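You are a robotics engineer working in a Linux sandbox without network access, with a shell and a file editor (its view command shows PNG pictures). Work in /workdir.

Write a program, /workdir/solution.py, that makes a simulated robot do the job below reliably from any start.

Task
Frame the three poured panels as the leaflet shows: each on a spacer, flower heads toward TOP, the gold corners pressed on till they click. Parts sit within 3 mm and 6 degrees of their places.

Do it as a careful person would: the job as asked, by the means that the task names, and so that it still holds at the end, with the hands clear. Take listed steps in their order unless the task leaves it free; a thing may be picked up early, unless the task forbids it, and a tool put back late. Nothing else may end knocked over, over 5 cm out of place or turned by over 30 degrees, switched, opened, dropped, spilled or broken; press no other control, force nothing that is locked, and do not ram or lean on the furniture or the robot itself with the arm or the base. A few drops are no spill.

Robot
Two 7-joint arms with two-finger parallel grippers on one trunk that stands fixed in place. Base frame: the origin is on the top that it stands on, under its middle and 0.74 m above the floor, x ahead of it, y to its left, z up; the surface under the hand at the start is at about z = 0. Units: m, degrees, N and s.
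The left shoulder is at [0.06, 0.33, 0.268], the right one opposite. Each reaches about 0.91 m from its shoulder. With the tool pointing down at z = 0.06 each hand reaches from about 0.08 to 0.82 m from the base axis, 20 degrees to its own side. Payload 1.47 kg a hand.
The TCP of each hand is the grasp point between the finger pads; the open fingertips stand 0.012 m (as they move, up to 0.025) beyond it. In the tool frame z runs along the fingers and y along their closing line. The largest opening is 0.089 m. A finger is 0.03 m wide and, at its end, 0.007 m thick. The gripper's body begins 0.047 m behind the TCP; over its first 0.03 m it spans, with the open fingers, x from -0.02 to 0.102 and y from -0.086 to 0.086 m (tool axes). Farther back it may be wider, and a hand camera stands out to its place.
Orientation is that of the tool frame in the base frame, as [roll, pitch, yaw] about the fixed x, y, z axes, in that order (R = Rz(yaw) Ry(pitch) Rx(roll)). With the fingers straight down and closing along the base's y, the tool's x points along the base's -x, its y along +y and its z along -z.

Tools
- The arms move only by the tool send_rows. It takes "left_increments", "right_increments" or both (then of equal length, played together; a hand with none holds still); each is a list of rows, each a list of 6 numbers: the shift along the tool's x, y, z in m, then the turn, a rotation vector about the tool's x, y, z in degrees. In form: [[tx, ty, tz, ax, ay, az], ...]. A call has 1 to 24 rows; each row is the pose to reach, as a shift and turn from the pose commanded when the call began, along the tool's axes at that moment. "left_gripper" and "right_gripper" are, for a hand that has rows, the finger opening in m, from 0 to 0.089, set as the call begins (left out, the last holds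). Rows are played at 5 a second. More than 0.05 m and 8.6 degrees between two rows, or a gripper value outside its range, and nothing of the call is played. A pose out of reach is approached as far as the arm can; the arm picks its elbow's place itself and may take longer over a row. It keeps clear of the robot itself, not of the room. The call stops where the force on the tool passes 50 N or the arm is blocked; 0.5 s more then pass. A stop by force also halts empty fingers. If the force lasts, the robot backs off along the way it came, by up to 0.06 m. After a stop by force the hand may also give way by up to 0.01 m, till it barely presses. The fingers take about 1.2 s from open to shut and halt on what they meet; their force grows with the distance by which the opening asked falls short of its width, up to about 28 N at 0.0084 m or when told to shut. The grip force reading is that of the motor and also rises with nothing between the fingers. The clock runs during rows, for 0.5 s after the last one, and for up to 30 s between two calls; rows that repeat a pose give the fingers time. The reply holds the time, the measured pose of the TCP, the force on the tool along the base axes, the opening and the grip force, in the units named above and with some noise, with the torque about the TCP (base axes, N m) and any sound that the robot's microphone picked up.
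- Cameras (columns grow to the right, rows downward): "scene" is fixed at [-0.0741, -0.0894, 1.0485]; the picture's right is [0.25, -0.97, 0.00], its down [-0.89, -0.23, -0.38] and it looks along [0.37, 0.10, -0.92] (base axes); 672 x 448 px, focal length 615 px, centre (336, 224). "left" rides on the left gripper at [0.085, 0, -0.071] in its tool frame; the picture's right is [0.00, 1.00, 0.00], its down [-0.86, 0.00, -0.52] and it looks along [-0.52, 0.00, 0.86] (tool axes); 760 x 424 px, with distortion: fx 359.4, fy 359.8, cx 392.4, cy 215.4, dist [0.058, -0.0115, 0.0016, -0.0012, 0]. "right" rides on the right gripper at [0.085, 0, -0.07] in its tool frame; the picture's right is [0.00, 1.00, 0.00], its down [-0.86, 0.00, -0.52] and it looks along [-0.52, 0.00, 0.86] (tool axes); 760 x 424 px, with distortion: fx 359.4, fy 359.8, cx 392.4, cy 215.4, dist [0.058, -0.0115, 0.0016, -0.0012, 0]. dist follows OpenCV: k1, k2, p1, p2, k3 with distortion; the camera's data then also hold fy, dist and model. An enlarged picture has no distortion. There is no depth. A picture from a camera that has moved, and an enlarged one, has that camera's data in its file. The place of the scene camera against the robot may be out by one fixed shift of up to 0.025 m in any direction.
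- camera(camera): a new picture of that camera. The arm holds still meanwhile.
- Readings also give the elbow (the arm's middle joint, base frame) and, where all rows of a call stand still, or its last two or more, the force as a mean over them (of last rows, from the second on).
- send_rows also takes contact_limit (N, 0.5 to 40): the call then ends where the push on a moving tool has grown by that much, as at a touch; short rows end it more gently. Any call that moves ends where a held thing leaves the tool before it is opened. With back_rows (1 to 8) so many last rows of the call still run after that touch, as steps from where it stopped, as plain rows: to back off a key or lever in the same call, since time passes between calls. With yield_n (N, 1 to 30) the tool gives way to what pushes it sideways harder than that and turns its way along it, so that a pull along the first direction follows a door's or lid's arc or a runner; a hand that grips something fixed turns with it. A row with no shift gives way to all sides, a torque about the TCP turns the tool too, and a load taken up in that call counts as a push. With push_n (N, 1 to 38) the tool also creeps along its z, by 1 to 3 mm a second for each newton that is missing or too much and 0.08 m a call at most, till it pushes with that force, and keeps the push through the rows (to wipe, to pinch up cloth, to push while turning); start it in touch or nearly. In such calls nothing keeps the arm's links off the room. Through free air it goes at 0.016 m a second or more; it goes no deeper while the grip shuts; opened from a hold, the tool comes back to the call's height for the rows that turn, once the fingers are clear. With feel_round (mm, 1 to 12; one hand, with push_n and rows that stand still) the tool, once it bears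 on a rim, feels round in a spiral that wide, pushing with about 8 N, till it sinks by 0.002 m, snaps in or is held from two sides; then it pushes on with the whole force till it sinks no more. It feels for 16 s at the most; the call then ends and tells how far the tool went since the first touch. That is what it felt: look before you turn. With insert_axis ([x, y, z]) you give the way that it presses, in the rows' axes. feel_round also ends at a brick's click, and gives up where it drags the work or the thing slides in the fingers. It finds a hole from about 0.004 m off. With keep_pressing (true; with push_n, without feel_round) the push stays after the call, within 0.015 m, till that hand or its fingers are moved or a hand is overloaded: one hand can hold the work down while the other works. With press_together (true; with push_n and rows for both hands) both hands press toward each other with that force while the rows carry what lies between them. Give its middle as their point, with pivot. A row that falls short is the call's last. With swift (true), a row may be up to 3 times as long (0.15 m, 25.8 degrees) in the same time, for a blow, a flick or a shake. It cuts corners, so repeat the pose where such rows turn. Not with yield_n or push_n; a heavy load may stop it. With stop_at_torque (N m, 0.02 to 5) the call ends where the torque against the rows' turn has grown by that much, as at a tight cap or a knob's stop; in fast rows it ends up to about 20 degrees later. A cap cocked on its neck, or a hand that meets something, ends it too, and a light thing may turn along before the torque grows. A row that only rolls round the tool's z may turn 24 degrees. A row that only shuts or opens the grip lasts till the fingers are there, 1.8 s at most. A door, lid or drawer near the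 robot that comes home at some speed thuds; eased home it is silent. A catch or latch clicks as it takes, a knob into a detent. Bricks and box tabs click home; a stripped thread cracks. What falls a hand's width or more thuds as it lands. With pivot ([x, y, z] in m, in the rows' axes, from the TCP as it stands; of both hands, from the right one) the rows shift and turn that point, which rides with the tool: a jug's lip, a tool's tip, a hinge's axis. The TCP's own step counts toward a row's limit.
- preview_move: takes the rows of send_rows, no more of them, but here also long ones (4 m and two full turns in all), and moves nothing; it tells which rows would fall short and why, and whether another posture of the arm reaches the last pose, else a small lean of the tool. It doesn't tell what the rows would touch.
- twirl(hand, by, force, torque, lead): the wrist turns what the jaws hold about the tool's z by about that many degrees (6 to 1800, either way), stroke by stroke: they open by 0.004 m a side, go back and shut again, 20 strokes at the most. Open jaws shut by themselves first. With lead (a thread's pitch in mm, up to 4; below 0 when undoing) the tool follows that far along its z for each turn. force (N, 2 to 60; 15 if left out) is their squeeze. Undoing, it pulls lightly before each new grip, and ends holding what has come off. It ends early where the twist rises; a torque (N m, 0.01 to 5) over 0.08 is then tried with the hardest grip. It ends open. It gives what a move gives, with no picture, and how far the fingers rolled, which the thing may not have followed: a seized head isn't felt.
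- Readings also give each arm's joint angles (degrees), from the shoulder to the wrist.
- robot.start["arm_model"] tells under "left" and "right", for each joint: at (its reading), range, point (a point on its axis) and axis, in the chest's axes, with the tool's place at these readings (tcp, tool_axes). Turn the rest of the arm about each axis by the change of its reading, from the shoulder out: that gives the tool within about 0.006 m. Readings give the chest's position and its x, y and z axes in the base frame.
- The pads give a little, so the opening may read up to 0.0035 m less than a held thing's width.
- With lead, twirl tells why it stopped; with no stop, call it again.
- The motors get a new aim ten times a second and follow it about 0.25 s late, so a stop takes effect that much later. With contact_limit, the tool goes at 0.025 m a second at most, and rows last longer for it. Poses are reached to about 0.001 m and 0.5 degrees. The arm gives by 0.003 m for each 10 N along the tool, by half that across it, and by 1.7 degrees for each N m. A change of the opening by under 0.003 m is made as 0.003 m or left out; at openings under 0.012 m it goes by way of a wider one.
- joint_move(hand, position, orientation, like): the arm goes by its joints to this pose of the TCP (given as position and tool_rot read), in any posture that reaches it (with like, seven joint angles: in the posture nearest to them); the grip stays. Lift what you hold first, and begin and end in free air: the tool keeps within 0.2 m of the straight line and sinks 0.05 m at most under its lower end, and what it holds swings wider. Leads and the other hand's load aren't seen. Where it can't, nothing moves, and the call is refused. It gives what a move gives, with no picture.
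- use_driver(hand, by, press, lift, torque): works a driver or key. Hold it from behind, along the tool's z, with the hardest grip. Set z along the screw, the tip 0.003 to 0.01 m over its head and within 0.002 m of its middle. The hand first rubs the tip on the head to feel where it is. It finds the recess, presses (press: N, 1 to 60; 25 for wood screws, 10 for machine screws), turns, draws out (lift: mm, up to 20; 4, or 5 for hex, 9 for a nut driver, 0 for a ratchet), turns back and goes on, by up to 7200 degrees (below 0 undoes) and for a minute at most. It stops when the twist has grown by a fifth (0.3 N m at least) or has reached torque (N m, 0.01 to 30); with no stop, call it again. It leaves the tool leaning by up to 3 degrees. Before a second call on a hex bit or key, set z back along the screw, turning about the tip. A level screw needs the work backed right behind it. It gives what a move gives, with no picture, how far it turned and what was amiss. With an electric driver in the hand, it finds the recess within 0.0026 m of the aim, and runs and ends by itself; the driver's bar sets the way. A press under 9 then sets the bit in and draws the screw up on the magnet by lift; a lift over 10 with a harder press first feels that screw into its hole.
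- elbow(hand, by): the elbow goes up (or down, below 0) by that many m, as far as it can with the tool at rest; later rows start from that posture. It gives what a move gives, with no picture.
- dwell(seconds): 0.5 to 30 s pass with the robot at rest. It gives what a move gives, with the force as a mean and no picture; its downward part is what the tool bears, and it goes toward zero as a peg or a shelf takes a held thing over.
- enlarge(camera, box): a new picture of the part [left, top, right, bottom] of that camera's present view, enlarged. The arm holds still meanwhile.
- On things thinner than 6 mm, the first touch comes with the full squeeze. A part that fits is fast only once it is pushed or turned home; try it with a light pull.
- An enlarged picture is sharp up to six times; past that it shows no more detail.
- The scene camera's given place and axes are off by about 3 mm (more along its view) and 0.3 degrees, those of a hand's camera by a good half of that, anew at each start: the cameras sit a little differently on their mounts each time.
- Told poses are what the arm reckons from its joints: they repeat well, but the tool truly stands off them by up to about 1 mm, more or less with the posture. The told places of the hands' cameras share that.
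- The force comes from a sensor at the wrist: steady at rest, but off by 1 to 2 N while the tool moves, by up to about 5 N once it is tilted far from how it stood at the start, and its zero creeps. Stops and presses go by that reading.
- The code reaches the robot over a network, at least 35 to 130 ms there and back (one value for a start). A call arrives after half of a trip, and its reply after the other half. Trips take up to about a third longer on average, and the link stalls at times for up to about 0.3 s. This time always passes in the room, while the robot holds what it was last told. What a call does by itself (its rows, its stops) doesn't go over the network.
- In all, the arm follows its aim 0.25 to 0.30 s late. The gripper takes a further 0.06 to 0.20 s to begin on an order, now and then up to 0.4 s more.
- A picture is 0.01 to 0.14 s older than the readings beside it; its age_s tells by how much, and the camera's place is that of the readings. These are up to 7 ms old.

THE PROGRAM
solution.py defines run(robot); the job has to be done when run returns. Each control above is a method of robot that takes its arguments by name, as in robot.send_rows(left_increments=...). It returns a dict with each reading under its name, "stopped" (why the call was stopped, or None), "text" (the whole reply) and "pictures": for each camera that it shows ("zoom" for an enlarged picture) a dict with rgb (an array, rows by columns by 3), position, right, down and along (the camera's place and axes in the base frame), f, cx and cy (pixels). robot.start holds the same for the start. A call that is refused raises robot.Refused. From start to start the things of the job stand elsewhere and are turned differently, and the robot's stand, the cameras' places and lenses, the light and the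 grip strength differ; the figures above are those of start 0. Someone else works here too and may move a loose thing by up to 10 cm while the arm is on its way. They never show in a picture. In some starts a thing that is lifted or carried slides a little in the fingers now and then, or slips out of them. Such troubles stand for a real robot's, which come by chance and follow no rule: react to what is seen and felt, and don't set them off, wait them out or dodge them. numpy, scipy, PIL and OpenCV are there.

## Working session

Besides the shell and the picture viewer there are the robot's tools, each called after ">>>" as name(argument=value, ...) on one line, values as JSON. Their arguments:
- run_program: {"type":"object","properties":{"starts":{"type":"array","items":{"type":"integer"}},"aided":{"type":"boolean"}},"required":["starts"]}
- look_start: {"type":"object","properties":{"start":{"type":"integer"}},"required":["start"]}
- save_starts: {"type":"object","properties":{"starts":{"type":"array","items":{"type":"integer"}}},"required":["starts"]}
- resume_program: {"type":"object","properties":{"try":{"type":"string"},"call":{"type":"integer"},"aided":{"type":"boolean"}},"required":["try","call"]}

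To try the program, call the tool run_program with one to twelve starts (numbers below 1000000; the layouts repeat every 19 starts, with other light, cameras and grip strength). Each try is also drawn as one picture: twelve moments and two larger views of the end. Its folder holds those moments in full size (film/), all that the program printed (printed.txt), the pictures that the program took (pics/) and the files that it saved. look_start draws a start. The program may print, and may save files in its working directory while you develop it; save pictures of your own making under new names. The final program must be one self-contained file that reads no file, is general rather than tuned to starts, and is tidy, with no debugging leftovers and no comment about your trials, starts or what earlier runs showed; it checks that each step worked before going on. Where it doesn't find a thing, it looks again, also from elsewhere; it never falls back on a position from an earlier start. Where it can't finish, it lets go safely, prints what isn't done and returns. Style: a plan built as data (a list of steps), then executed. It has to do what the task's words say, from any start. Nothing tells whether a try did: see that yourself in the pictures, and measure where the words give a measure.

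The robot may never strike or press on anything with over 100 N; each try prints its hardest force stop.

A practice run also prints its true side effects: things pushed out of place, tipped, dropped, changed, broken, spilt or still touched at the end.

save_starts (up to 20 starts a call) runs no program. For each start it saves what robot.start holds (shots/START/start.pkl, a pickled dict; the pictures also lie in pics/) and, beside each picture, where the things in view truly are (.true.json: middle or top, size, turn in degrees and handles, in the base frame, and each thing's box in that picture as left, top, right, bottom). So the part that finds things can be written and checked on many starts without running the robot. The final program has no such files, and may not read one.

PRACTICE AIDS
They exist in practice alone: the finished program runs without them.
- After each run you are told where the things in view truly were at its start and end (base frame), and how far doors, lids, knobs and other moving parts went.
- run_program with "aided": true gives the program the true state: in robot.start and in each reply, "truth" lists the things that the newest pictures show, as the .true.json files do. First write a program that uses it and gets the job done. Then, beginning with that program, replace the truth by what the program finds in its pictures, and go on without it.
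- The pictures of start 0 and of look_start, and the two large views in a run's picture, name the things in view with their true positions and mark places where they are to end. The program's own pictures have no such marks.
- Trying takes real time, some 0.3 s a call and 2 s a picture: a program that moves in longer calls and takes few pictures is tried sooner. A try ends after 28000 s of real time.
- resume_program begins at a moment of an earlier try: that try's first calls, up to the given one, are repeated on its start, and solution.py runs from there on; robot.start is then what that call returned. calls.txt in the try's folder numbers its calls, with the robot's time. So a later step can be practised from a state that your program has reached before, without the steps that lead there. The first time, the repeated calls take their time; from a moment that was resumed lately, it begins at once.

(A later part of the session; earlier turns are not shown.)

```bash
cd /workdir && cat src/10_head.py src/20_geom.py src/30_view.py; cat dev/release.py dev/sub.py
```

```text
"""Frames the triptych as its leaflet shows.

Lengths are in metres and angles in degrees. A pose is a 4x4 matrix. A stance is
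the tool's [x, y, z, heading, lean, roll]: at heading 0 the hand camera is on the
robot's side of the fingers, and a positive lean raises it.
"""
import re
from collections import Counter
from dataclasses import dataclass, replace
from itertools import cycle, product

import cv2
import numpy as np
from scipy.optimize import least_squares
from scipy.spatial.transform import Rotation


# ------------------------------------------------------------------ the kit

@dataclass(frozen=True, eq=False)
class Kind:
    """A kind of part. Its own frame has x along it and the origin amid its underside."""
    name: str
    size: tuple
    tint: str         # the colour map that shows it
    seat: float       # height of its underside when it is home
    entry: float      # height of its underside when it meets what guides it
    bite: float       # how far the fingertips reach down its sides
    hold: float = 0   # how far from its middle it is taken, so that the camera sees an end

    @property
    def upright(self):
        """The same part, standing as it does in the frame."""
        return UPRIGHT[self.name]

    @property
    def symmetry(self):
        """The least turn after which it lies as before."""
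        return 360 if self in PANELS else 90 if self.size[0] == self.size[1] else 180


BOARD_SIZE = (0.274, 0.216, 0.012)
TRIPTYCH_SIZE = (0.197, 0.140, 0.036)  # the three panels in place, up to their faces
EDGE_X, EDGE_Y, PITCH = 0.1235, 0.095, 0.071
PEG_TOP, FRAME_TOP = 0.023, 0.046
TOP_MARK = ((-0.016, 0.016), (0.067, 0.083), (0,))
SIGNS = list(product((-1, 1), repeat=2))
FRAME_PEGS = [(i * x, j * y) for i, j in SIGNS
              for x, y in ((EDGE_X, EDGE_Y), (0.080, EDGE_Y), (EDGE_X, 0.055))]
SPACER_PEGS = list(product((-PITCH, 0, PITCH), (-0.040, 0.040)))
TRAY_FLOOR = 0.004

SPACER = Kind("spacer", (0.112, 0.034, 0.014), "warm", 0.012, PEG_TOP, 0.0115)
BLUE, TEAL, PURPLE = PANELS = [
    Kind(f"{tint} panel", (0.140, 0.055, 0.016), tint, 0.020, 0.026, 0.011)
    for tint in ("blue", "teal", "purple")]
CORNER = Kind("corner", (0.024, 0.024, 0.034), "gold", 0.012, PEG_TOP, 0.019)
INVERTED = replace(CORNER)
LYING = replace(CORNER, size=(0.034, 0.024, 0.024), bite=0.015)
CROSSWISE = replace(LYING, size=(0.024, 0.035, 0.024))
LONG = Kind("long moulding", (0.222, 0.018, 0.024), "warm", 0.012, FRAME_TOP, 0.014, 0.040)
SHORT = replace(LONG, name="short moulding", size=(0.165, 0.018, 0.024), hold=0.014)
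MOULDINGS = [LONG, SHORT]
UPTURNED = {kind: replace(kind, hold=0) for kind in MOULDINGS}
SIDEWAYS = {kind: replace(kind, size=(kind.size[0], 0.024, 0.018), bite=0.0105, hold=0)
            for kind in MOULDINGS}
UPRIGHT = {kind.name: kind for kind in (SPACER, *PANELS, CORNER, *MOULDINGS)}
KINDS = [*UPRIGHT.values(), LYING]


@dataclass(frozen=True)
class Step:
    """One part and its place on the board, whose y points to TOP."""
    kind: Kind
    x: float
    y: float
    yaw: float


PLAN = (
    [Step(SPACER, x, 0, 90) for x in (-PITCH, 0, PITCH)]
    + [Step(BLUE, -PITCH, 0, 90), Step(TEAL, 0, 0, 90), Step(PURPLE, PITCH, 0, 90)]
    + [Step(CORNER, i * EDGE_X, j * EDGE_Y, 0) for i, j in SIGNS]
    + [Step(LONG, 0, y, 0) for y in (EDGE_Y, -EDGE_Y)]
    + [Step(SHORT, x, 0, 90) for x in (-EDGE_X, EDGE_X)]
)


# ----------------------------------------------------------------- geometry

FINGERS_DOWN = np.diag([-1.0, 1, -1, 1])
inv = np.linalg.inv
norm = np.linalg.norm


def frame(position=(0, 0, 0), yaw=0.0, pitch=0.0, roll=0.0):
    pose = np.eye(4)
    pose[:3, :3] = Rotation.from_euler("xyz", [roll, pitch, yaw], degrees=True).as_matrix()
    pose[:3, 3] = position
    return pose


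def nudge(twist):
    """The pose for a shift and a rotation vector."""
    pose = np.eye(4)
    pose[:3, :3] = cv2.Rodrigues(np.radians(twist[3:]))[0]
    pose[:3, 3] = twist[:3]
    return pose


def twist_of(pose):
    return np.r_[pose[:3, 3], Rotation.from_matrix(pose[:3, :3]).as_rotvec(degrees=True)]


def apply(pose, points):
    return np.asarray(points, float) @ pose[:3, :3].T + pose[:3, 3]


def yaw_of(pose):
    return np.degrees(np.arctan2(-pose[0, 1], pose[1, 1]))


def wrap(angle, period=360):
    return (angle + period / 2) % period - period / 2


def stance_at(x, y, z, heading, lean=0):
    return np.array([x, y, z, heading, lean, 0], float)


def shifted(stance, x, y, z=0):
    return stance + (x, y, z, 0, 0, 0)


def lifted(stance, by):
    return shifted(stance, 0, 0, by)


def tool_pose(stance):
    return frame(stance[:3], *stance[3:]) @ FINGERS_DOWN


def stance_of(pose):
    turn = Rotation.from_matrix((pose @ FINGERS_DOWN)[:3, :3])
    return np.r_[pose[:3, 3], turn.as_euler("ZYX", degrees=True)]


def box(*spans):
    return np.array(list(product(*spans)), float)


def block(size):
    """The corners of a box that stands on the origin."""
    return box((-size[0] / 2, size[0] / 2), (-size[1] / 2, size[1] / 2), (0, size[2]))


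def bevelled(size, bevel=0.0006):
    """The same box with its edges taken off."""
    corners = block(size)
    inward = bevel * np.sign(corners.mean(0) - corners)
    return np.vstack([corners + inward * (1 - axis) for axis in np.eye(3)])


def peg(x, y, radius, top):
    angles = np.linspace(0, 2 * np.pi, 16, endpoint=False)
    rings = ((radius, BOARD_SIZE[2]), (radius, top - 0.002), (radius - 0.001, top))
    return np.array([(x + r * np.cos(a), y + r * np.sin(a), z) for r, z in rings for a in angles])


def fingertip(opening):
    """How far the fingertips stand beyond the TCP; they swing on links."""
    return np.sqrt(0.055 ** 2 - (opening / 2 - 0.009) ** 2) - 0.030


def finger_spans(opening):
    """Pads, knuckles and links as boxes in the tool frame."""
    tip, spans = fingertip(opening), []
    for side in (-1, 1):
        for half, inner, outer, back, front in ((0.015, 0, 0.008, 0.018, 0),
                                                (0.015, 0, 0.014, 0.040, 0.018),
                                                (0.018, 0, 0.030, 0.060, 0.040),
                                                (0.020, 0, 0.042, 0.095, 0.060)):
            spans.append(((-half, half),
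                          (side * (opening / 2 + inner), side * (opening / 2 + outer)),
                          (tip - back, tip - front)))
    return spans


# ----------------------------------------------------------------- pictures

def ramp(value, low, high):
    return np.clip((value - low) / (high - low), 0, 1)


def table_colour(rgb):
    """The colour of the bright, nearly grey pixels."""
    pixels = rgb[::4, ::4].reshape(-1, 3).astype(float)
    light = pixels.mean(1)
    grey = pixels.min(1) > 0.72 * pixels.max(1)
    chosen = pixels[grey & (light >= np.percentile(light[grey], 70))]
    return np.median(chosen, 0)


def sample(image, uv):
    """Bilinear samples at pixel places given as rows by columns by 2."""
    uv = uv.astype(np.float32)
    return cv2.remap(image, uv[..., 0], uv[..., 1], cv2.INTER_LINEAR)


class View:
    """One hand camera picture with its colour maps and what hides parts of it."""

    def __init__(self, picture, told_mount, mount_fix, white, opening):
        self.told = camera_pose(picture)
        self.tool = self.told @ inv(told_mount)
        self.correct(mount_fix)
        self.focal = np.array([picture["f"], picture.get("fy", picture["f"])])
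        self.centre = np.array([picture["cx"], picture["cy"]])
        self.distortion = np.array(picture.get("dist", np.zeros(5)), float)
        self.rgb = (picture["rgb"] / (255 * white / white.mean())).astype(np.float32)
        self.tints = self.colour_maps(table_colour(picture["rgb"]).mean() / 255)
        self.free = np.ones(self.rgb.shape[:2], np.float32)
        self.free = self.without([apply(self.tool, box(*s)) for s in finger_spans(opening)], 9)

    def correct(self, mount_fix):
        self.camera = self.told @ mount_fix
        self.eye = self.camera[:3, 3]

    def colour_maps(self, level):
        smooth = cv2.GaussianBlur(self.rgb, (0, 0), 0.8)
        hue, saturation, value = cv2.split(cv2.cvtColor(smooth, cv2.COLOR_RGB2HSV))

        def band(low, high, soft):
            return ramp(hue, low - soft, low + soft) * ramp(hue, high + soft, high - soft)

        light = value / np.float32(level)
        vivid = ramp(saturation, 0.22, 0.36)
        warm = band(12, 80, 6) * ramp(saturation, 0.08, 0.20)
        gold = warm * ramp(hue, 36.5, 40) * ramp(saturation + (hue - 42) * 0.014, 0.42, 0.54)
        return {"light": light,
                "dark": ramp(light, 0.62, 0.48) * ramp(saturation, 0.35, 0.22),
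                "warm": warm * ramp(light, 0.12, 0.20),
                "gold": gold,
                "teal": band(165, 204, 4) * vivid,
                "blue": band(209, 243, 4) * vivid,
                "purple": band(247, 300, 4) * vivid}

    def project(self, points):
        local = (points - self.eye) @ self.camera[:3, :3]
        flat = local[..., :2] / np.maximum(local[..., 2:], 0.01)
        x, y = flat[..., 0], flat[..., 1]
        k1, k2, p1, p2, k3 = self.distortion
        r2 = np.minimum(x * x + y * y, 2.5)
        gain = 1 + r2 * (k1 + r2 * (k2 + r2 * k3))
        bent = np.stack([x * gain + 2 * p1 * x * y + p2 * (r2 + 2 * x * x),
                         y * gain + 2 * p2 * x * y + p1 * (r2 + 2 * y * y)], -1)
        return self.centre + self.focal * bent

    def silhouette(self, solid):
        """The indices of a convex solid's corners along its outline."""
        local = (solid - self.eye) @ self.camera[:3, :3]
        flat = local[:, :2] / np.maximum(local[:, 2:], 0.01)
        return cv2.convexHull((flat * 1000).astype(np.float32), returnPoints=False).ravel()

    def without(self, solids, margin):
        """The mask of free pixels, less those that the solids cover."""
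        covered = np.zeros(self.free.shape, np.uint8)
        for solid in solids:
            ring = solid[self.silhouette(solid)]
            border = np.linspace(ring, np.roll(ring, -1, 0), 8, endpoint=False, axis=1)
            pixels = self.project(border.reshape(-1, 3)).clip(-5000, 5000)
            cv2.fillPoly(covered, [pixels.round().astype(np.int32)], 1)
        return self.free * (1 - cv2.dilate(covered, np.ones((margin, margin), np.uint8)))

    def mean(self, tint, points):
        """The mean of a colour map over those of the points that are in sight."""
        uv = self.project(points)[None]
        seen = sample(self.free, uv)
        return float((sample(self.tints[tint], uv) * seen).sum() / max(seen.sum(), 1))

    def sees(self, points):
        """The share of the points that are in sight."""
        return float(sample(self.free, self.project(points)[None]).mean())


def camera_pose(picture):
    pose = np.eye(4)
    axes = np.column_stack([picture["right"], picture["down"], picture["along"]])
    pose[:3, :3] = Rotation.from_matrix(axes).as_matrix()
    pose[:3, 3] = picture["position"]
    return pose


@dataclass
class Edges:
    """Points on a model's outline, and where the picture shows them."""
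    points: np.ndarray
    normals: np.ndarray
    pixels: np.ndarray
    weights: np.ndarray

    def errors(self, view, pose):
        return ((view.project(apply(pose, self.points)) - self.pixels) * self.normals).sum(1)


def outline(view, solid, pose, spacing):
    """Points along a convex solid's outline, with their outward normals in the picture."""
    ring = solid[view.silhouette(apply(pose, solid))]
    ends = np.roll(ring, -1, 0)
    lengths = norm(view.project(apply(pose, ends)) - view.project(apply(pose, ring)), axis=1)
    reach = np.r_[0, np.cumsum(np.minimum(lengths, 1500))]
    along = np.arange(spacing / 2, reach[-1], spacing)
    edge = np.searchsorted(reach, along, "right") - 1
    share = (along - reach[edge]) / (reach[edge + 1] - reach[edge])
    points = ring[edge] + (ends - ring)[edge] * share[:, None]
    here = view.project(apply(pose, points))
    tangents = view.project(apply(pose, points + (ends - ring)[edge] * 1e-3)) - here
    tangents /= norm(tangents, axis=1, keepdims=True) + 1e-12
    return points, tangents[:, ::-1] * (1, -1)


def find_edges(view, shapes, pose, reach, free):
    """Looks across each outline for where its colour ends.

    A shape is (convex solid, colour map, weight). The colour maps lead from afar;
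    within a reach of 3 pixels the sharpest change of colour settles the place.
    """
    found = [(np.zeros((0, 3)), np.zeros((0, 2)), np.zeros((0, 2)), np.zeros(0))]
    offsets = np.arange(-reach - 4, reach + 4.1, 0.5)
    middle = offsets[8:-8]
    for solid, tint, weight in shapes:
        points, normals = outline(view, solid, pose, 4)
        if not len(points):
            continue
        here = view.project(apply(pose, points))
        lines = here[:, None] + normals[:, None] * offsets[:, None]
        aside = normals[:, None, ::-1] * (1, -1)
        inside = cv2.blur(sample(view.tints[tint], lines), (7, 1))
        clear = cv2.erode(sample(free, lines), np.ones((1, 15), np.uint8))[:, 8:-8] > 0.99
        drop = (inside[:, 3:-13] - inside[:, 13:-3]) * clear
        score = drop
        if reach <= 3:
            colour = sum(sample(view.rgb, lines + k * aside) for k in (-1, 0, 1))
            score = norm(colour[:, 7:-9] - colour[:, 9:-7], axis=2) * (drop > 0.2)
        score = score * np.exp(-0.3 * (middle / reach) ** 2 * (reach > 3))
        rows, best = np.arange(len(points)), score.argmax(1).clip(1, len(middle) - 2)
        before, peak, after = (score[rows, best + k] for k in (-1, 0, 1))
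        shift = 0.25 * (before - after) / np.minimum(before - 2 * peak + after, -1e-6)
        seen = clear[:, len(middle) // 2]
        good = (drop[rows, best] > 0.25) & (peak >= np.maximum(before, after))
        place = here + normals * (middle[best] + shift.clip(-0.25, 0.25))[:, None]
        found.append([a[seen] for a in (points, normals, place, weight * good)])
    return Edges(*(np.concatenate(column) for column in zip(*found)))


@dataclass
class Fit:
    pose: np.ndarray
    edges: Edges
    count: int    # outline points that lie on an edge in the picture
    share: float  # their share of those in sight


def fit(view, shapes, pose, slack, reaches=(24, 14, 8, 5, 3, 3), hidden=()):
    """Lays a model's outline on the picture.

    slack tells how far it may well be off along and about its own axes.
    """
    free = view.without(hidden, 5) if len(hidden) else view.free
    slack = np.array(slack, float)
    loose = np.diag(slack)[:, slack > 0]
    guess = np.zeros(loose.shape[1])
    for reach in reaches:
        edges = find_edges(view, shapes, pose @ nudge(loose @ guess), reach, free)
        for _ in range(4):
            errors = edges.errors(view, pose @ nudge(loose @ guess))
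            slopes = np.column_stack([
                (edges.errors(view, pose @ nudge(loose @ (guess + 0.01 * unit))) - errors) / 0.01
                for unit in np.eye(len(guess))])
            weights = 0.5 * edges.weights / (1 + (errors / (0.25 * reach)) ** 2)
            weighted = slopes.T * weights
            guess -= np.linalg.solve(weighted @ slopes + np.eye(len(guess)),
                                     weighted @ errors + guess)
    pose = pose @ nudge(loose @ guess)
    count = int(((np.abs(edges.errors(view, pose)) < 1.5) & (edges.weights > 0)).sum())
    return Fit(pose, edges, count, count / max(len(edges.weights), 1))


import glob,re,sys,ast,collections
s='\n\n'.join(open(f).read().strip('\n')+'\n' for f in sorted(glob.glob('/workdir/src/*.py')))
s=''.join(l for l in s.splitlines(True) if not re.match(r'\s*note\(.*\)\s*$',l))
assert 'note' not in s
compile(s,'s','exec')
out=sys.argv[1] if len(sys.argv)>1 else '/workdir/solution.py'
open(out,'w').write(s)
words=collections.Counter(re.findall(r'\w+',s))
tree=ast.parse(s)
for n in ast.walk(tree):
    name=n.name if isinstance(n,(ast.FunctionDef,ast.ClassDef)) else n.id if isinstance(n,ast.Name) and isinstance(n.ctx,ast.Store) else n.attr if isinstance(n,ast.Attribute) and isinstance(n.ctx,ast.Store) else None
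    if name and words[name]<2: print('unused',name)
for f in ast.walk(tree):
    if isinstance(f,ast.FunctionDef):
        st={n.id for n in ast.walk(f) if isinstance(n,ast.Name) and isinstance(n.ctx,ast.Store)}|{a.arg for a in f.args.args}
        ld={n.id for n in ast.walk(f) if isinstance(n,ast.Name) and isinstance(n.ctx,ast.Load)}
        if st-ld-{'_','self'}: print('unused in',f.name,st-ld-{'_','self'})
for i,l in enumerate(s.split('\n'),1):
    if len(l)>100: print(i,len(l),l.strip()[:110])
print(len(s.split('\n')),'lines')
def sub(f,a,b,n=1):
    s=open(f).read(); assert s.count(a)==n,(f,a,s.count(a)); open(f,'w').write(s.replace(a,b))
H,G,V,F,A,J=['/workdir/src/'+n for n in('10_head.py','20_geom.py','30_view.py','40_find.py','50_hand.py','60_job.py')]
T='/workdir/dev/tail.py'
```

```bash
cd /workdir && cat src/40_find.py
```

```text
# ------------------------------------------------------------ finding things

CLEAR_LEAD = 0.4  # a flower's direction counts as seen from here on
CELL = 0.002
GRID = np.stack(np.meshgrid(np.arange(0.05, 0.62, CELL), np.arange(-0.90, 0.72, CELL),
                            indexing="ij"), -1)


def overhead(views, tints, heights):
    """Where things of these colours stand, as a map over GRID, and where that is known.

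    A cell counts only as far as the colour shows above it at every height,
    which takes the perspective out.
    """
    total, weights = np.zeros((2, *GRID.shape[:2]), np.float32)
    for view in views:
        colour = np.max([view.tints[tint] for tint in tints], 0)
        places = [view.project(np.dstack([GRID, np.full(total.shape, z)])) for z in heights]
        steepness = 1 / (1 + ((GRID - view.eye[:2]) ** 2).sum(2) / view.eye[2] ** 2)
        weight = steepness ** 6 * np.min([sample(view.free, uv) for uv in places], 0)
        total += weight * np.min([sample(colour, uv) for uv in places], 0)
        weights += weight
    return total / (weights + 1e-9), weights > 1e-4


def cover(points):
    """The cells of GRID within the points' hull."""
    cells = (np.asarray(points)[:, :2] - GRID[0, 0]) / CELL
    hull = cv2.convexHull((cells[:, ::-1] * 16).astype(np.int32))
    return cv2.fillConvexPoly(np.zeros(GRID.shape[:2], np.uint8), hull, 1, shift=4) > 0


def stencil(size, yaw, rim=0.005):
    """A kernel that scores a rectangle's inside against a rim on each of its sides."""
    reach = int((np.hypot(*size[:2]) / 2 + 2 * rim) / CELL)
    x, y = np.mgrid[-reach:reach + 1, -reach:reach + 1] * CELL
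    cos, sin = np.cos(np.radians(yaw)), np.sin(np.radians(yaw))
    along, across = x * cos + y * sin, y * cos - x * sin

    def patch(middle, half):
        area = (ramp(half[0] - np.abs(along - middle[0]), -CELL / 2, CELL / 2)
                * ramp(half[1] - np.abs(across - middle[1]), -CELL / 2, CELL / 2))
        return area / area.sum()

    a, b, out = size[0] / 2, size[1] / 2, CELL + rim / 2
    rims = sum(patch((s * (a + out), 0), (rim / 2, b)) + patch((0, s * (b + out)), (a, rim / 2))
               for s in (-1, 1))
    return (patch((0, 0), (a, b)) - rims / 4).astype(np.float32)


def rectangles(ground, size, least):
    """Places where a rectangle of this size lies on the map, as (score, x, y, yaw)."""
    if ground.max() < least:
        return []
    left, top, width, height = cv2.boundingRect((ground >= least).astype(np.uint8))
    window = np.s_[max(top - 8, 0):top + height + 8, max(left - 8, 0):left + width + 8]
    yaws = np.linspace(0, 180, int(18 + 300 * size[0]), endpoint=False)
    scores = np.array([cv2.filter2D(ground[window], -1, stencil(size, yaw),
                                    borderType=cv2.BORDER_CONSTANT) for yaw in yaws])
    best = scores.max(0)
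    peaks = np.argwhere((best >= least) & (best == cv2.dilate(best, np.ones((7, 7)))))
    return [(best[i, j], *GRID[window][i, j], yaws[scores[:, i, j].argmax()]) for i, j in peaks]


@dataclass(eq=False)
class Part:
    kind: Kind
    pose: np.ndarray
    half_turned: bool = False  # it lay upside down before its last quarter turn

    @property
    def solid(self):
        return apply(self.pose, block(self.kind.size))

    @property
    def girdle(self):
        """Points all round its sides."""
        ring = block(self.kind.size)[[0, 2, 6, 4]] + (0, 0, self.kind.size[2] / 2)
        return apply(self.pose, np.linspace(ring, np.roll(ring, 1, 0), 12).reshape(-1, 3))

    def distance(self, other):
        return norm(self.pose[:2, 3] - other.pose[:2, 3])

    def gap(self, points):
        """How far the nearest of the points stays outside it."""
        half = np.array(self.kind.size) / 2
        return (np.abs(apply(inv(self.pose), points) - (0, 0, half[2])) - half).max(1).min()


def disc(width):
    return cv2.getStructuringElement(cv2.MORPH_ELLIPSE, (int(width / CELL) | 1,) * 2)


def without_cloth(views):
    """The cells that aren't part of something gold-coloured and far larger than a corner."""
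    gold, _ = overhead(views, ["gold"], (0.010,))
    _, labels, stats, _ = cv2.connectedComponentsWithStats((gold > 0.4).astype(np.uint8))
    large = 1 + np.flatnonzero(stats[1:, cv2.CC_STAT_AREA] * CELL ** 2 > 0.008)
    cloth = cv2.dilate(np.isin(labels, large).astype(np.uint8), disc(0.024))
    return cv2.morphologyEx(cloth, cv2.MORPH_CLOSE, disc(0.05)) == 0


def find_parts(views, kinds, known=()):
    """The loose parts in these pictures, the surest first. Known parts are left out."""
    taken = np.zeros(GRID.shape[:2], np.uint8)
    for part in known:
        taken |= cover(part.solid) & (part.kind not in PANELS)
    allowed = without_cloth(views) & (cv2.dilate(taken, disc(0.006)) == 0)
    found = []
    for kind in kinds:
        ground, _ = overhead(views, [kind.tint], (0.005, min(kind.size[2], 0.024) - 0.002))
        if kind in PANELS:
            ground = cv2.morphologyEx(ground, cv2.MORPH_CLOSE, disc(0.026))
        else:
            ground *= allowed
        least = 0.6 if kind.tint == "warm" else 0.45  # glare takes a share of what is glossy
        places = sorted(rectangles(ground, kind.size, least), reverse=True)
        found += [(score, Part(kind, frame((x, y, TRAY_FLOOR), yaw)))
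                  for score, x, y, yaw in (places[:1] if kind in PANELS else places)]
    parts = []
    for _, part in sorted(found, key=lambda item: -item[0]):
        cells = cover(part.solid)
        if part.kind in PANELS or taken[cells].mean() < 0.3:
            parts.append(part)
            taken |= cells & (part.kind not in PANELS)
    return parts


def find_bare_board(views):
    """The board's rough pose, with y toward the word TOP, in a list that is empty if it doesn't show."""
    ground, _ = overhead(views, ["dark"], BOARD_SIZE[2:])
    return [min((frame((x, y, 0), yaw + turn) for turn in (0, 180)),
                key=lambda pose: ground[cover(apply(pose, box(*TOP_MARK)))].mean())
            for _, x, y, yaw in sorted(rectangles(ground, BOARD_SIZE, 0.65))[-1:]]


def find_board_again(views, last):
    """The rough poses that the panels and the board's outline suggest, the same way round as before."""
    paints, poses = [panel.tint for panel in PANELS], []
    for size, tints, gap in ((BOARD_SIZE, ["dark", "warm", *paints], 0.014),
                             (TRIPTYCH_SIZE, paints, 0.04)):
        ground, _ = overhead(views, tints, size[2:])
        ground *= norm(GRID - last[:2, 3], axis=2) < 0.3
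        ground = cv2.morphologyEx(ground, cv2.MORPH_CLOSE, disc(gap))
        poses += [frame((x, y, 0), yaw_of(last) + wrap(yaw - yaw_of(last), 180))
                  for _, x, y, yaw in sorted(rectangles(ground, size, 0.5))[-1:]]
    return poses


def shape_of(kind):
    return [(bevelled(kind.size), kind.tint, 1)]


PEG_SHAPES = ([(peg(*place, 0.0029, 0.0235), "warm", 1) for place in FRAME_PEGS]
              + [(peg(*place, 0.0027, 0.0222), "warm", 1) for place in SPACER_PEGS])
RIM_SHAPES = [(block(BOARD_SIZE), "dark", 0.25)]


def fit_board(view, pose, hidden=(), slack=(0.003, 0.003, 0, 0, 0, 0.5)):
    """Fits the board, or gives None. The pegs lead, since shadows blur the outline from afar."""
    pegs = fit(view, PEG_SHAPES, pose, slack, (12, 8, 5, 3), hidden)
    if len(pegs.edges.weights) >= 10 and pegs.share < 0.5:
        return None
    return fit(view, PEG_SHAPES + RIM_SHAPES, pegs.pose, slack, (3, 3), hidden)


def fit_held(view, load):
    """Fits the part between the fingers, which may have slid along the pads."""
    kind = load.kind
    looks, pitch = [shape_of(kind)], 3
    if kind.upright is CORNER:  # in shade its sides look brown
        looks, pitch = looks + [shape_of(replace(kind, tint="warm"))], 0.3
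    elif kind in PANELS:  # its end may look grey, so that only the face shows
        face = bevelled((*kind.size[:2], 0.002)) + (0, 0, kind.size[2] - 0.002)
        looks += [[(face, kind.tint, 1)]]
    slack = (0.004, 0.0005, 0.004, 0, pitch, 0.3)
    return max((fit(view, shapes, view.tool @ load.pose, slack) for shapes in looks),
               key=lambda found: found.share)


def settle(view, part, floor):
    """Fits a part seen from straight above, at each height and in each way that it may lie.

    Gives the part as found, and the share of its outline that the picture bears out.
    """
    upright = part.kind.upright
    ways, pitch = [(upright, frame())], 3
    if upright is CORNER:
        ways, pitch = ways + [(LYING, frame()), (LYING, frame(yaw=90))], 0
    elif upright in MOULDINGS:
        ways += [(SIDEWAYS[upright], frame())]
    elif upright in PANELS:  # glare may have hidden one end
        ways += [(upright, frame((x, 0, 0))) for x in (-0.02, -0.01, 0.01, 0.02)]
    middle, fits = apply(part.pose, (0, 0, part.kind.size[2] / 2)) - view.eye, []
    for (kind, offset), height in product(ways, floor + np.array([0, 0.012, 0.026, 0.040])):
        x, y, _ = view.eye + middle * (height + kind.size[2] / 2 - view.eye[2]) / middle[2]
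        found = fit(view, shape_of(kind), frame((x, y, height), yaw_of(part.pose)) @ offset,
                    (0.005, 0.005, 0.003, 0, pitch, 8), (10, 7, 5, 3, 3))
        fits.append((found.share - 3 * (height - floor), Part(kind, found.pose)))
    share, part = max(fits, key=lambda item: item[0])
    if part.pose[2, 3] < floor + 0.006 and abs(part.pose[2, 0]) < 0.07:
        part.pose = frame((*part.pose[:2, 3], floor), yaw_of(part.pose))
    top = part.pose @ frame((0, 0, part.kind.size[2]))
    if part.kind in PANELS:
        lead = crown(view, top)
        part.pose = part.pose @ frame(yaw=180 * (lead < 0))
        share *= abs(lead) > CLEAR_LEAD
    elif part.kind is CORNER and hollow(view, top) > 0.55:
        part.kind = INVERTED
    elif part.kind in MOULDINGS and drilled(view, top, part.kind):
        part.kind = UPTURNED[upright]
    return part, share


def crown(view, face):
    """How clearly the flower's head lies toward the x of a panel's face, from -1 to 1.

    The head's white crown has sharp edges, which glare hasn't.
    """
    along, across = np.meshgrid(np.linspace(-0.066, 0.066, 133), np.linspace(-0.025, 0.025, 51))
    uv = view.project(apply(face, np.dstack([along, across, 0 * along])))
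    white = cv2.GaussianBlur(sample(view.rgb, uv).min(2), (0, 0), 0.7)
    edges = (np.gradient(white, axis=1) ** 2 * sample(view.free, uv)).mean(0)
    edges = np.convolve(edges, np.ones(9), "same") + 1e-9
    ahead, behind = edges[along[0] > 0].max(), edges[along[0] < 0].max()
    return (ahead - behind) / (ahead + behind)


def hollow(view, face):
    """How much darker a face is in its middle; the face's pose has z as its normal."""
    angles = np.linspace(0, 2 * np.pi, 24, endpoint=False)
    circle = np.c_[np.cos(angles), np.sin(angles), 0 * angles]

    def darkness(middle):
        spot, ring = (view.mean("light", apply(face, middle + r * circle)) for r in (0.0015, 0.0055))
        return 1 - spot / max(ring, 0.01)

    offsets = np.arange(-0.004, 0.0041, 0.001)
    return max(darkness(middle) for middle in box(offsets, offsets, (0,)))


def drilled(view, face, kind):
    """Whether this face of a moulding shows one of the holes, which lie near its ends."""
    hole = kind.size[0] / 2 - 0.029
    contrast = max(hollow(view, face @ frame((x, 0, 0))) - hollow(view, face @ frame((0.7 * x, 0, 0)))
                   for x in (-hole, hole))
    note("holes", None, round(contrast, 2))
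    return contrast > 0.3
```

```bash
cd /workdir && cat src/50_hand.py
```

```text
# -------------------------------------------------------------------- hands

WIDE_OPEN = 0.089
CARRY_HEIGHT = 0.11
TURN_HEIGHT = 0.155  # the hand turns upright, so a part taken at a lean has one end low
SHOULDER_HEIGHT = 0.268
WRIST = (0, 0, -0.247)  # in the tool frame
# With the elbow up: how far the tool is from the shoulder, and joints 2, 4 and 6 for that.
POSTURES = np.array([(0.18, -65, 178, 66), (0.27, -33, 164, 49), (0.36, -14, 149, 45),
                     (0.55, 21, 106, 53), (0.64, 40, 77, 64), (0.71, 62, 39, 79)])
POSTS = np.array([(0.06, 0.33), (0.02, 0), (0.06, -0.33)])  # the robot's columns and its mast
LEAFLET_LEAN = 0.73  # the leaflet stands at the back and leans away by this much
BODY = np.vstack([box((-0.02, 0.04), (-0.06, 0.06), (-0.047,)), box((0.11,), (-0.03, 0.03), (-0.055,)),
                  box((-0.015, 0.015), (-0.03, 0.03), (0.025,))])


class Trouble(Exception):
    """Something went amiss, and the step has to be begun anew."""


def route(start, goal):
    """The stances to a goal: long ways and turns are made in the open, and the way down last."""
    leave, arrive = (lifted(stance, max(CARRY_HEIGHT - stance[2], 0)) for stance in (start, goal))
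    if abs(start[3] - goal[3]) < 30 and norm(start[:2] - goal[:2]) < 0.15:
        return [arrive, goal]
    least = TURN_HEIGHT if abs(start[4]) > 5 else CARRY_HEIGHT
    turns = [stance_at(np.clip(x, 0.30, 0.35), y, max(z, least), heading)
             for x, y, z, heading, _, _ in (leave, arrive)]
    return [*turns, arrive, goal]


class Hand:
    """One arm with its gripper and camera."""

    def __init__(self, robot, side):
        self.robot, self.side = robot, side
        self.sign = 1 if side == "left" else -1
        self.shoulder = np.array([0.06, 0.33 * self.sign])
        self.sounds = []
        self.read(robot.start)
        self.aim = self.pose
        self.mount = inv(self.pose) @ camera_pose(robot.start["pictures"][side])
        self.mount_fix = np.eye(4)
        self.white = None
        self.load = None    # the part that it holds, placed in the tool frame
        self.origin = None  # the stance at which it took that part
        self.failed = []    # stances that didn't work
        self.beyond = []    # stances that are out of its reach

    def read(self, reply):
        roll, pitch, yaw = reply[f"{self.side}_tool_rot"]
        self.pose = frame(reply[f"{self.side}_position"], yaw, pitch, roll)
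        self.wrist = reply[f"{self.side}_joint angles"][6]
        self.opening = reply[f"{self.side}_grip_width"]
        self.stopped = reply.get("stopped")
        self.sounds += re.findall(r"\b(snap|click|pop)\b", reply.get("text", "").partition("heard:")[2])

    def outward(self, stance):
        """The heading at which the wrist is amid its range."""
        x, y = stance[:2] - self.shoulder
        return 180 + np.degrees(np.arctan2(y, x))

    def unwound(self, stance, near=None):
        """The same stance, with the heading that the wrist gets to it by."""
        stance = np.array(stance, float)
        near = self.outward(stance) if near is None else near
        stance[3] = near + wrap(stance[3] - near)
        return stance

    @property
    def stance(self):
        stance = stance_of(self.aim)
        return self.unwound(stance, self.outward(stance) + self.sign * self.wrist)

    def in_steps(self, stances, shift, turn):
        steps, last = [], self.stance
        for stance in stances:
            change = stance - last
            count = int(np.ceil(max(norm(change[:3]) / shift, norm(change[3:]) / turn) - 1e-3))
            steps += [last + change * (k + 1) / count for k in range(count)]
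            last = stance
        return steps or [last]

    def rows(self, stances):
        rows, last = [], np.zeros(3)
        for stance in stances:
            twist = twist_of(inv(self.aim) @ tool_pose(stance))
            other_way = twist[3:] * (1 - 360 / max(norm(twist[3:]), 1e-9))
            last = min(twist[3:], other_way, key=lambda turn: norm(turn - last))
            rows.append([*map(float, twist[:3]), *map(float, last)])
        return {f"{self.side}_increments": rows}

    def preview(self, stances):
        return self.robot.preview_move(**self.rows(stances))["text"]

    def can_stand(self, stance):
        """Whether any posture of the arm reaches the stance and the way down to it."""
        heights = np.arange(stance[2], max(stance[2], CARRY_HEIGHT) + 0.01, 0.03)
        texts = (self.preview([self.unwound(lifted(stance, z - stance[2]))]) for z in heights)
        return all("fall short" not in text or "another posture" in text for text in texts)

    def send(self, steps, opening=None, **options):
        if opening is not None:
            options[f"{self.side}_gripper"] = float(opening)
        self.read(self.robot.send_rows(**self.rows(steps), **options))
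        goal = tool_pose(steps[-1])
        error = twist_of(inv(goal) @ self.pose)
        arrived = not self.stopped and norm(error[:3]) < 0.005 and norm(error[3:]) < 2.5
        self.aim = goal @ nudge(error / 2) if arrived else self.pose
        return arrived

    def go(self, stance, shift=0.04, **options):
        """Goes straight to a stance nearby; False if it was stopped or fell short."""
        stance = self.unwound(stance, self.stance[3])
        for _ in range(2):
            steps = self.in_steps([stance], shift, 8)
            steps.append(steps[-1])
            arrived = all(self.send(steps[k:k + 24], **options) for k in range(0, len(steps), 24))
            if arrived or self.stopped:
                break
        return arrived

    def swing(self, stance):
        """Goes to a stance by the joints, which keeps the arm from winding itself up."""
        outward, pose = self.outward(stance), tool_pose(stance)
        reach = norm(stance[:2] - self.shoulder)
        second, fourth, sixth = (np.interp(reach, POSTURES[:, 0], p) for p in POSTURES.T[1:])
        like = [self.sign * (180 - outward), second, 0, fourth, 0, sixth,
                self.sign * (stance[3] - outward)]
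        angles = Rotation.from_matrix(pose[:3, :3]).as_euler("xyz", degrees=True)
        try:
            self.read(self.robot.joint_move(hand=self.side, position=pose[:3, 3].tolist(),
                                            orientation=angles.tolist(),
                                            like=[float(angle) for angle in like]))
        except self.robot.Refused:
            self.stopped = None
            return False
        self.aim = self.pose if self.stopped else pose
        return not self.stopped

    def travel(self, stance, opening=None):
        """Goes to a stance anywhere; False if it can't be reached."""
        if not self.rise():
            return False
        if opening is not None and abs(opening - self.opening) > 0.003:
            self.set_opening(opening)
        *way, goal = route(self.stance, self.unwound(stance))
        for step in self.in_steps(way, 0.25, 360):
            if not self.swing(self.unwound(step)) and self.stopped:
                return False
        if norm(twist_of(inv(self.aim) @ tool_pose(way[-1])) * (100, 100, 100, 1, 1, 1)) > 1:
            straight = self.in_steps([self.unwound(way[-1], self.stance[3])], 0.1, 20)
            if "fall short" in self.preview(straight) or not self.go(way[-1]):
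                return False
        return goal[2] >= CARRY_HEIGHT or self.go(goal)

    def carrying(self, pose):
        """The stance that has the held part at this pose."""
        return self.unwound(stance_of(pose @ inv(self.load.pose)), self.stance[3])

    def rise(self):
        """Goes up to the carrying height; straight up, unless the robot itself is in the way."""
        missing = CARRY_HEIGHT - self.stance[2]
        return (missing < 0.01 or self.go(lifted(self.stance, missing))
                or (not self.stopped and self.retreat()))

    def retreat(self):
        """Goes gently up and into the open, as far as the arm can."""
        _, y, _, heading, _, _ = self.stance
        return self.go(stance_at(0.33, y + 0.05 * self.sign, 0.2, heading), contact_limit=15)

    def set_opening(self, opening):
        self.read(self.robot.send_rows(**{f"{self.side}_increments": [[0] * 6],
                                          f"{self.side}_gripper": float(opening)}))

    def picture(self):
        return self.robot.camera(camera=self.side)["pictures"][self.side]

    def view(self, picture=None):
        return View(picture or self.picture(), self.mount, self.mount_fix, self.white, self.opening)

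    def park(self):
        stance = stance_at(0.26, 0.62 * self.sign, 0.22, 90 * self.sign)
        if norm(self.pose[:3, 3] - stance[:3]) < 0.02 or self.travel(stance):
            return True
        self.retreat()
        return self.travel(stance)

    def strain(self, stance):
        """How awkward a stance is: far off, cramped, at the wrist's end, or close to something."""
        pose = tool_pose(stance)
        arm = apply(pose, WRIST) - (*self.shoulder, SHOULDER_HEIGHT)
        reach = norm(arm)
        twist = abs(wrap(stance[3] - self.outward(stance)))
        body = apply(pose, BODY)
        leaflet = (body[:, 0] - LEAFLET_LEAN * body[:, 2]).max()
        post = norm(body[:, None, :2] - POSTS, axis=2).min()
        other_shoulder = norm(stance[:2] - self.shoulder * (1, -1))
        failures, refusals = (
            sum(norm(old[:2] - stance[:2]) < 0.008 and norm(wrap(old[3:] - stance[3:])) < 12 for old in tried)
            for tried in (self.failed, self.beyond))
        return ((reach / 0.6) ** 4 + 12 * ramp(reach, 0.68, 0.74)
                + 8 * ramp(reach, 0.21, 0.19) + ramp(norm(arm[:2]), 0.27, 0.17)
                + 0.3 * (twist / 180) ** 2 + ramp(twist, 160, 178)
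                + 3 * ramp(leaflet, 0.46, 0.56) + 4 * ramp(post, 0.11, 0.04)
                + 1.5 * ramp(other_shoulder, 0.23, 0.14) + 3 * failures + 30 * refusals)
```

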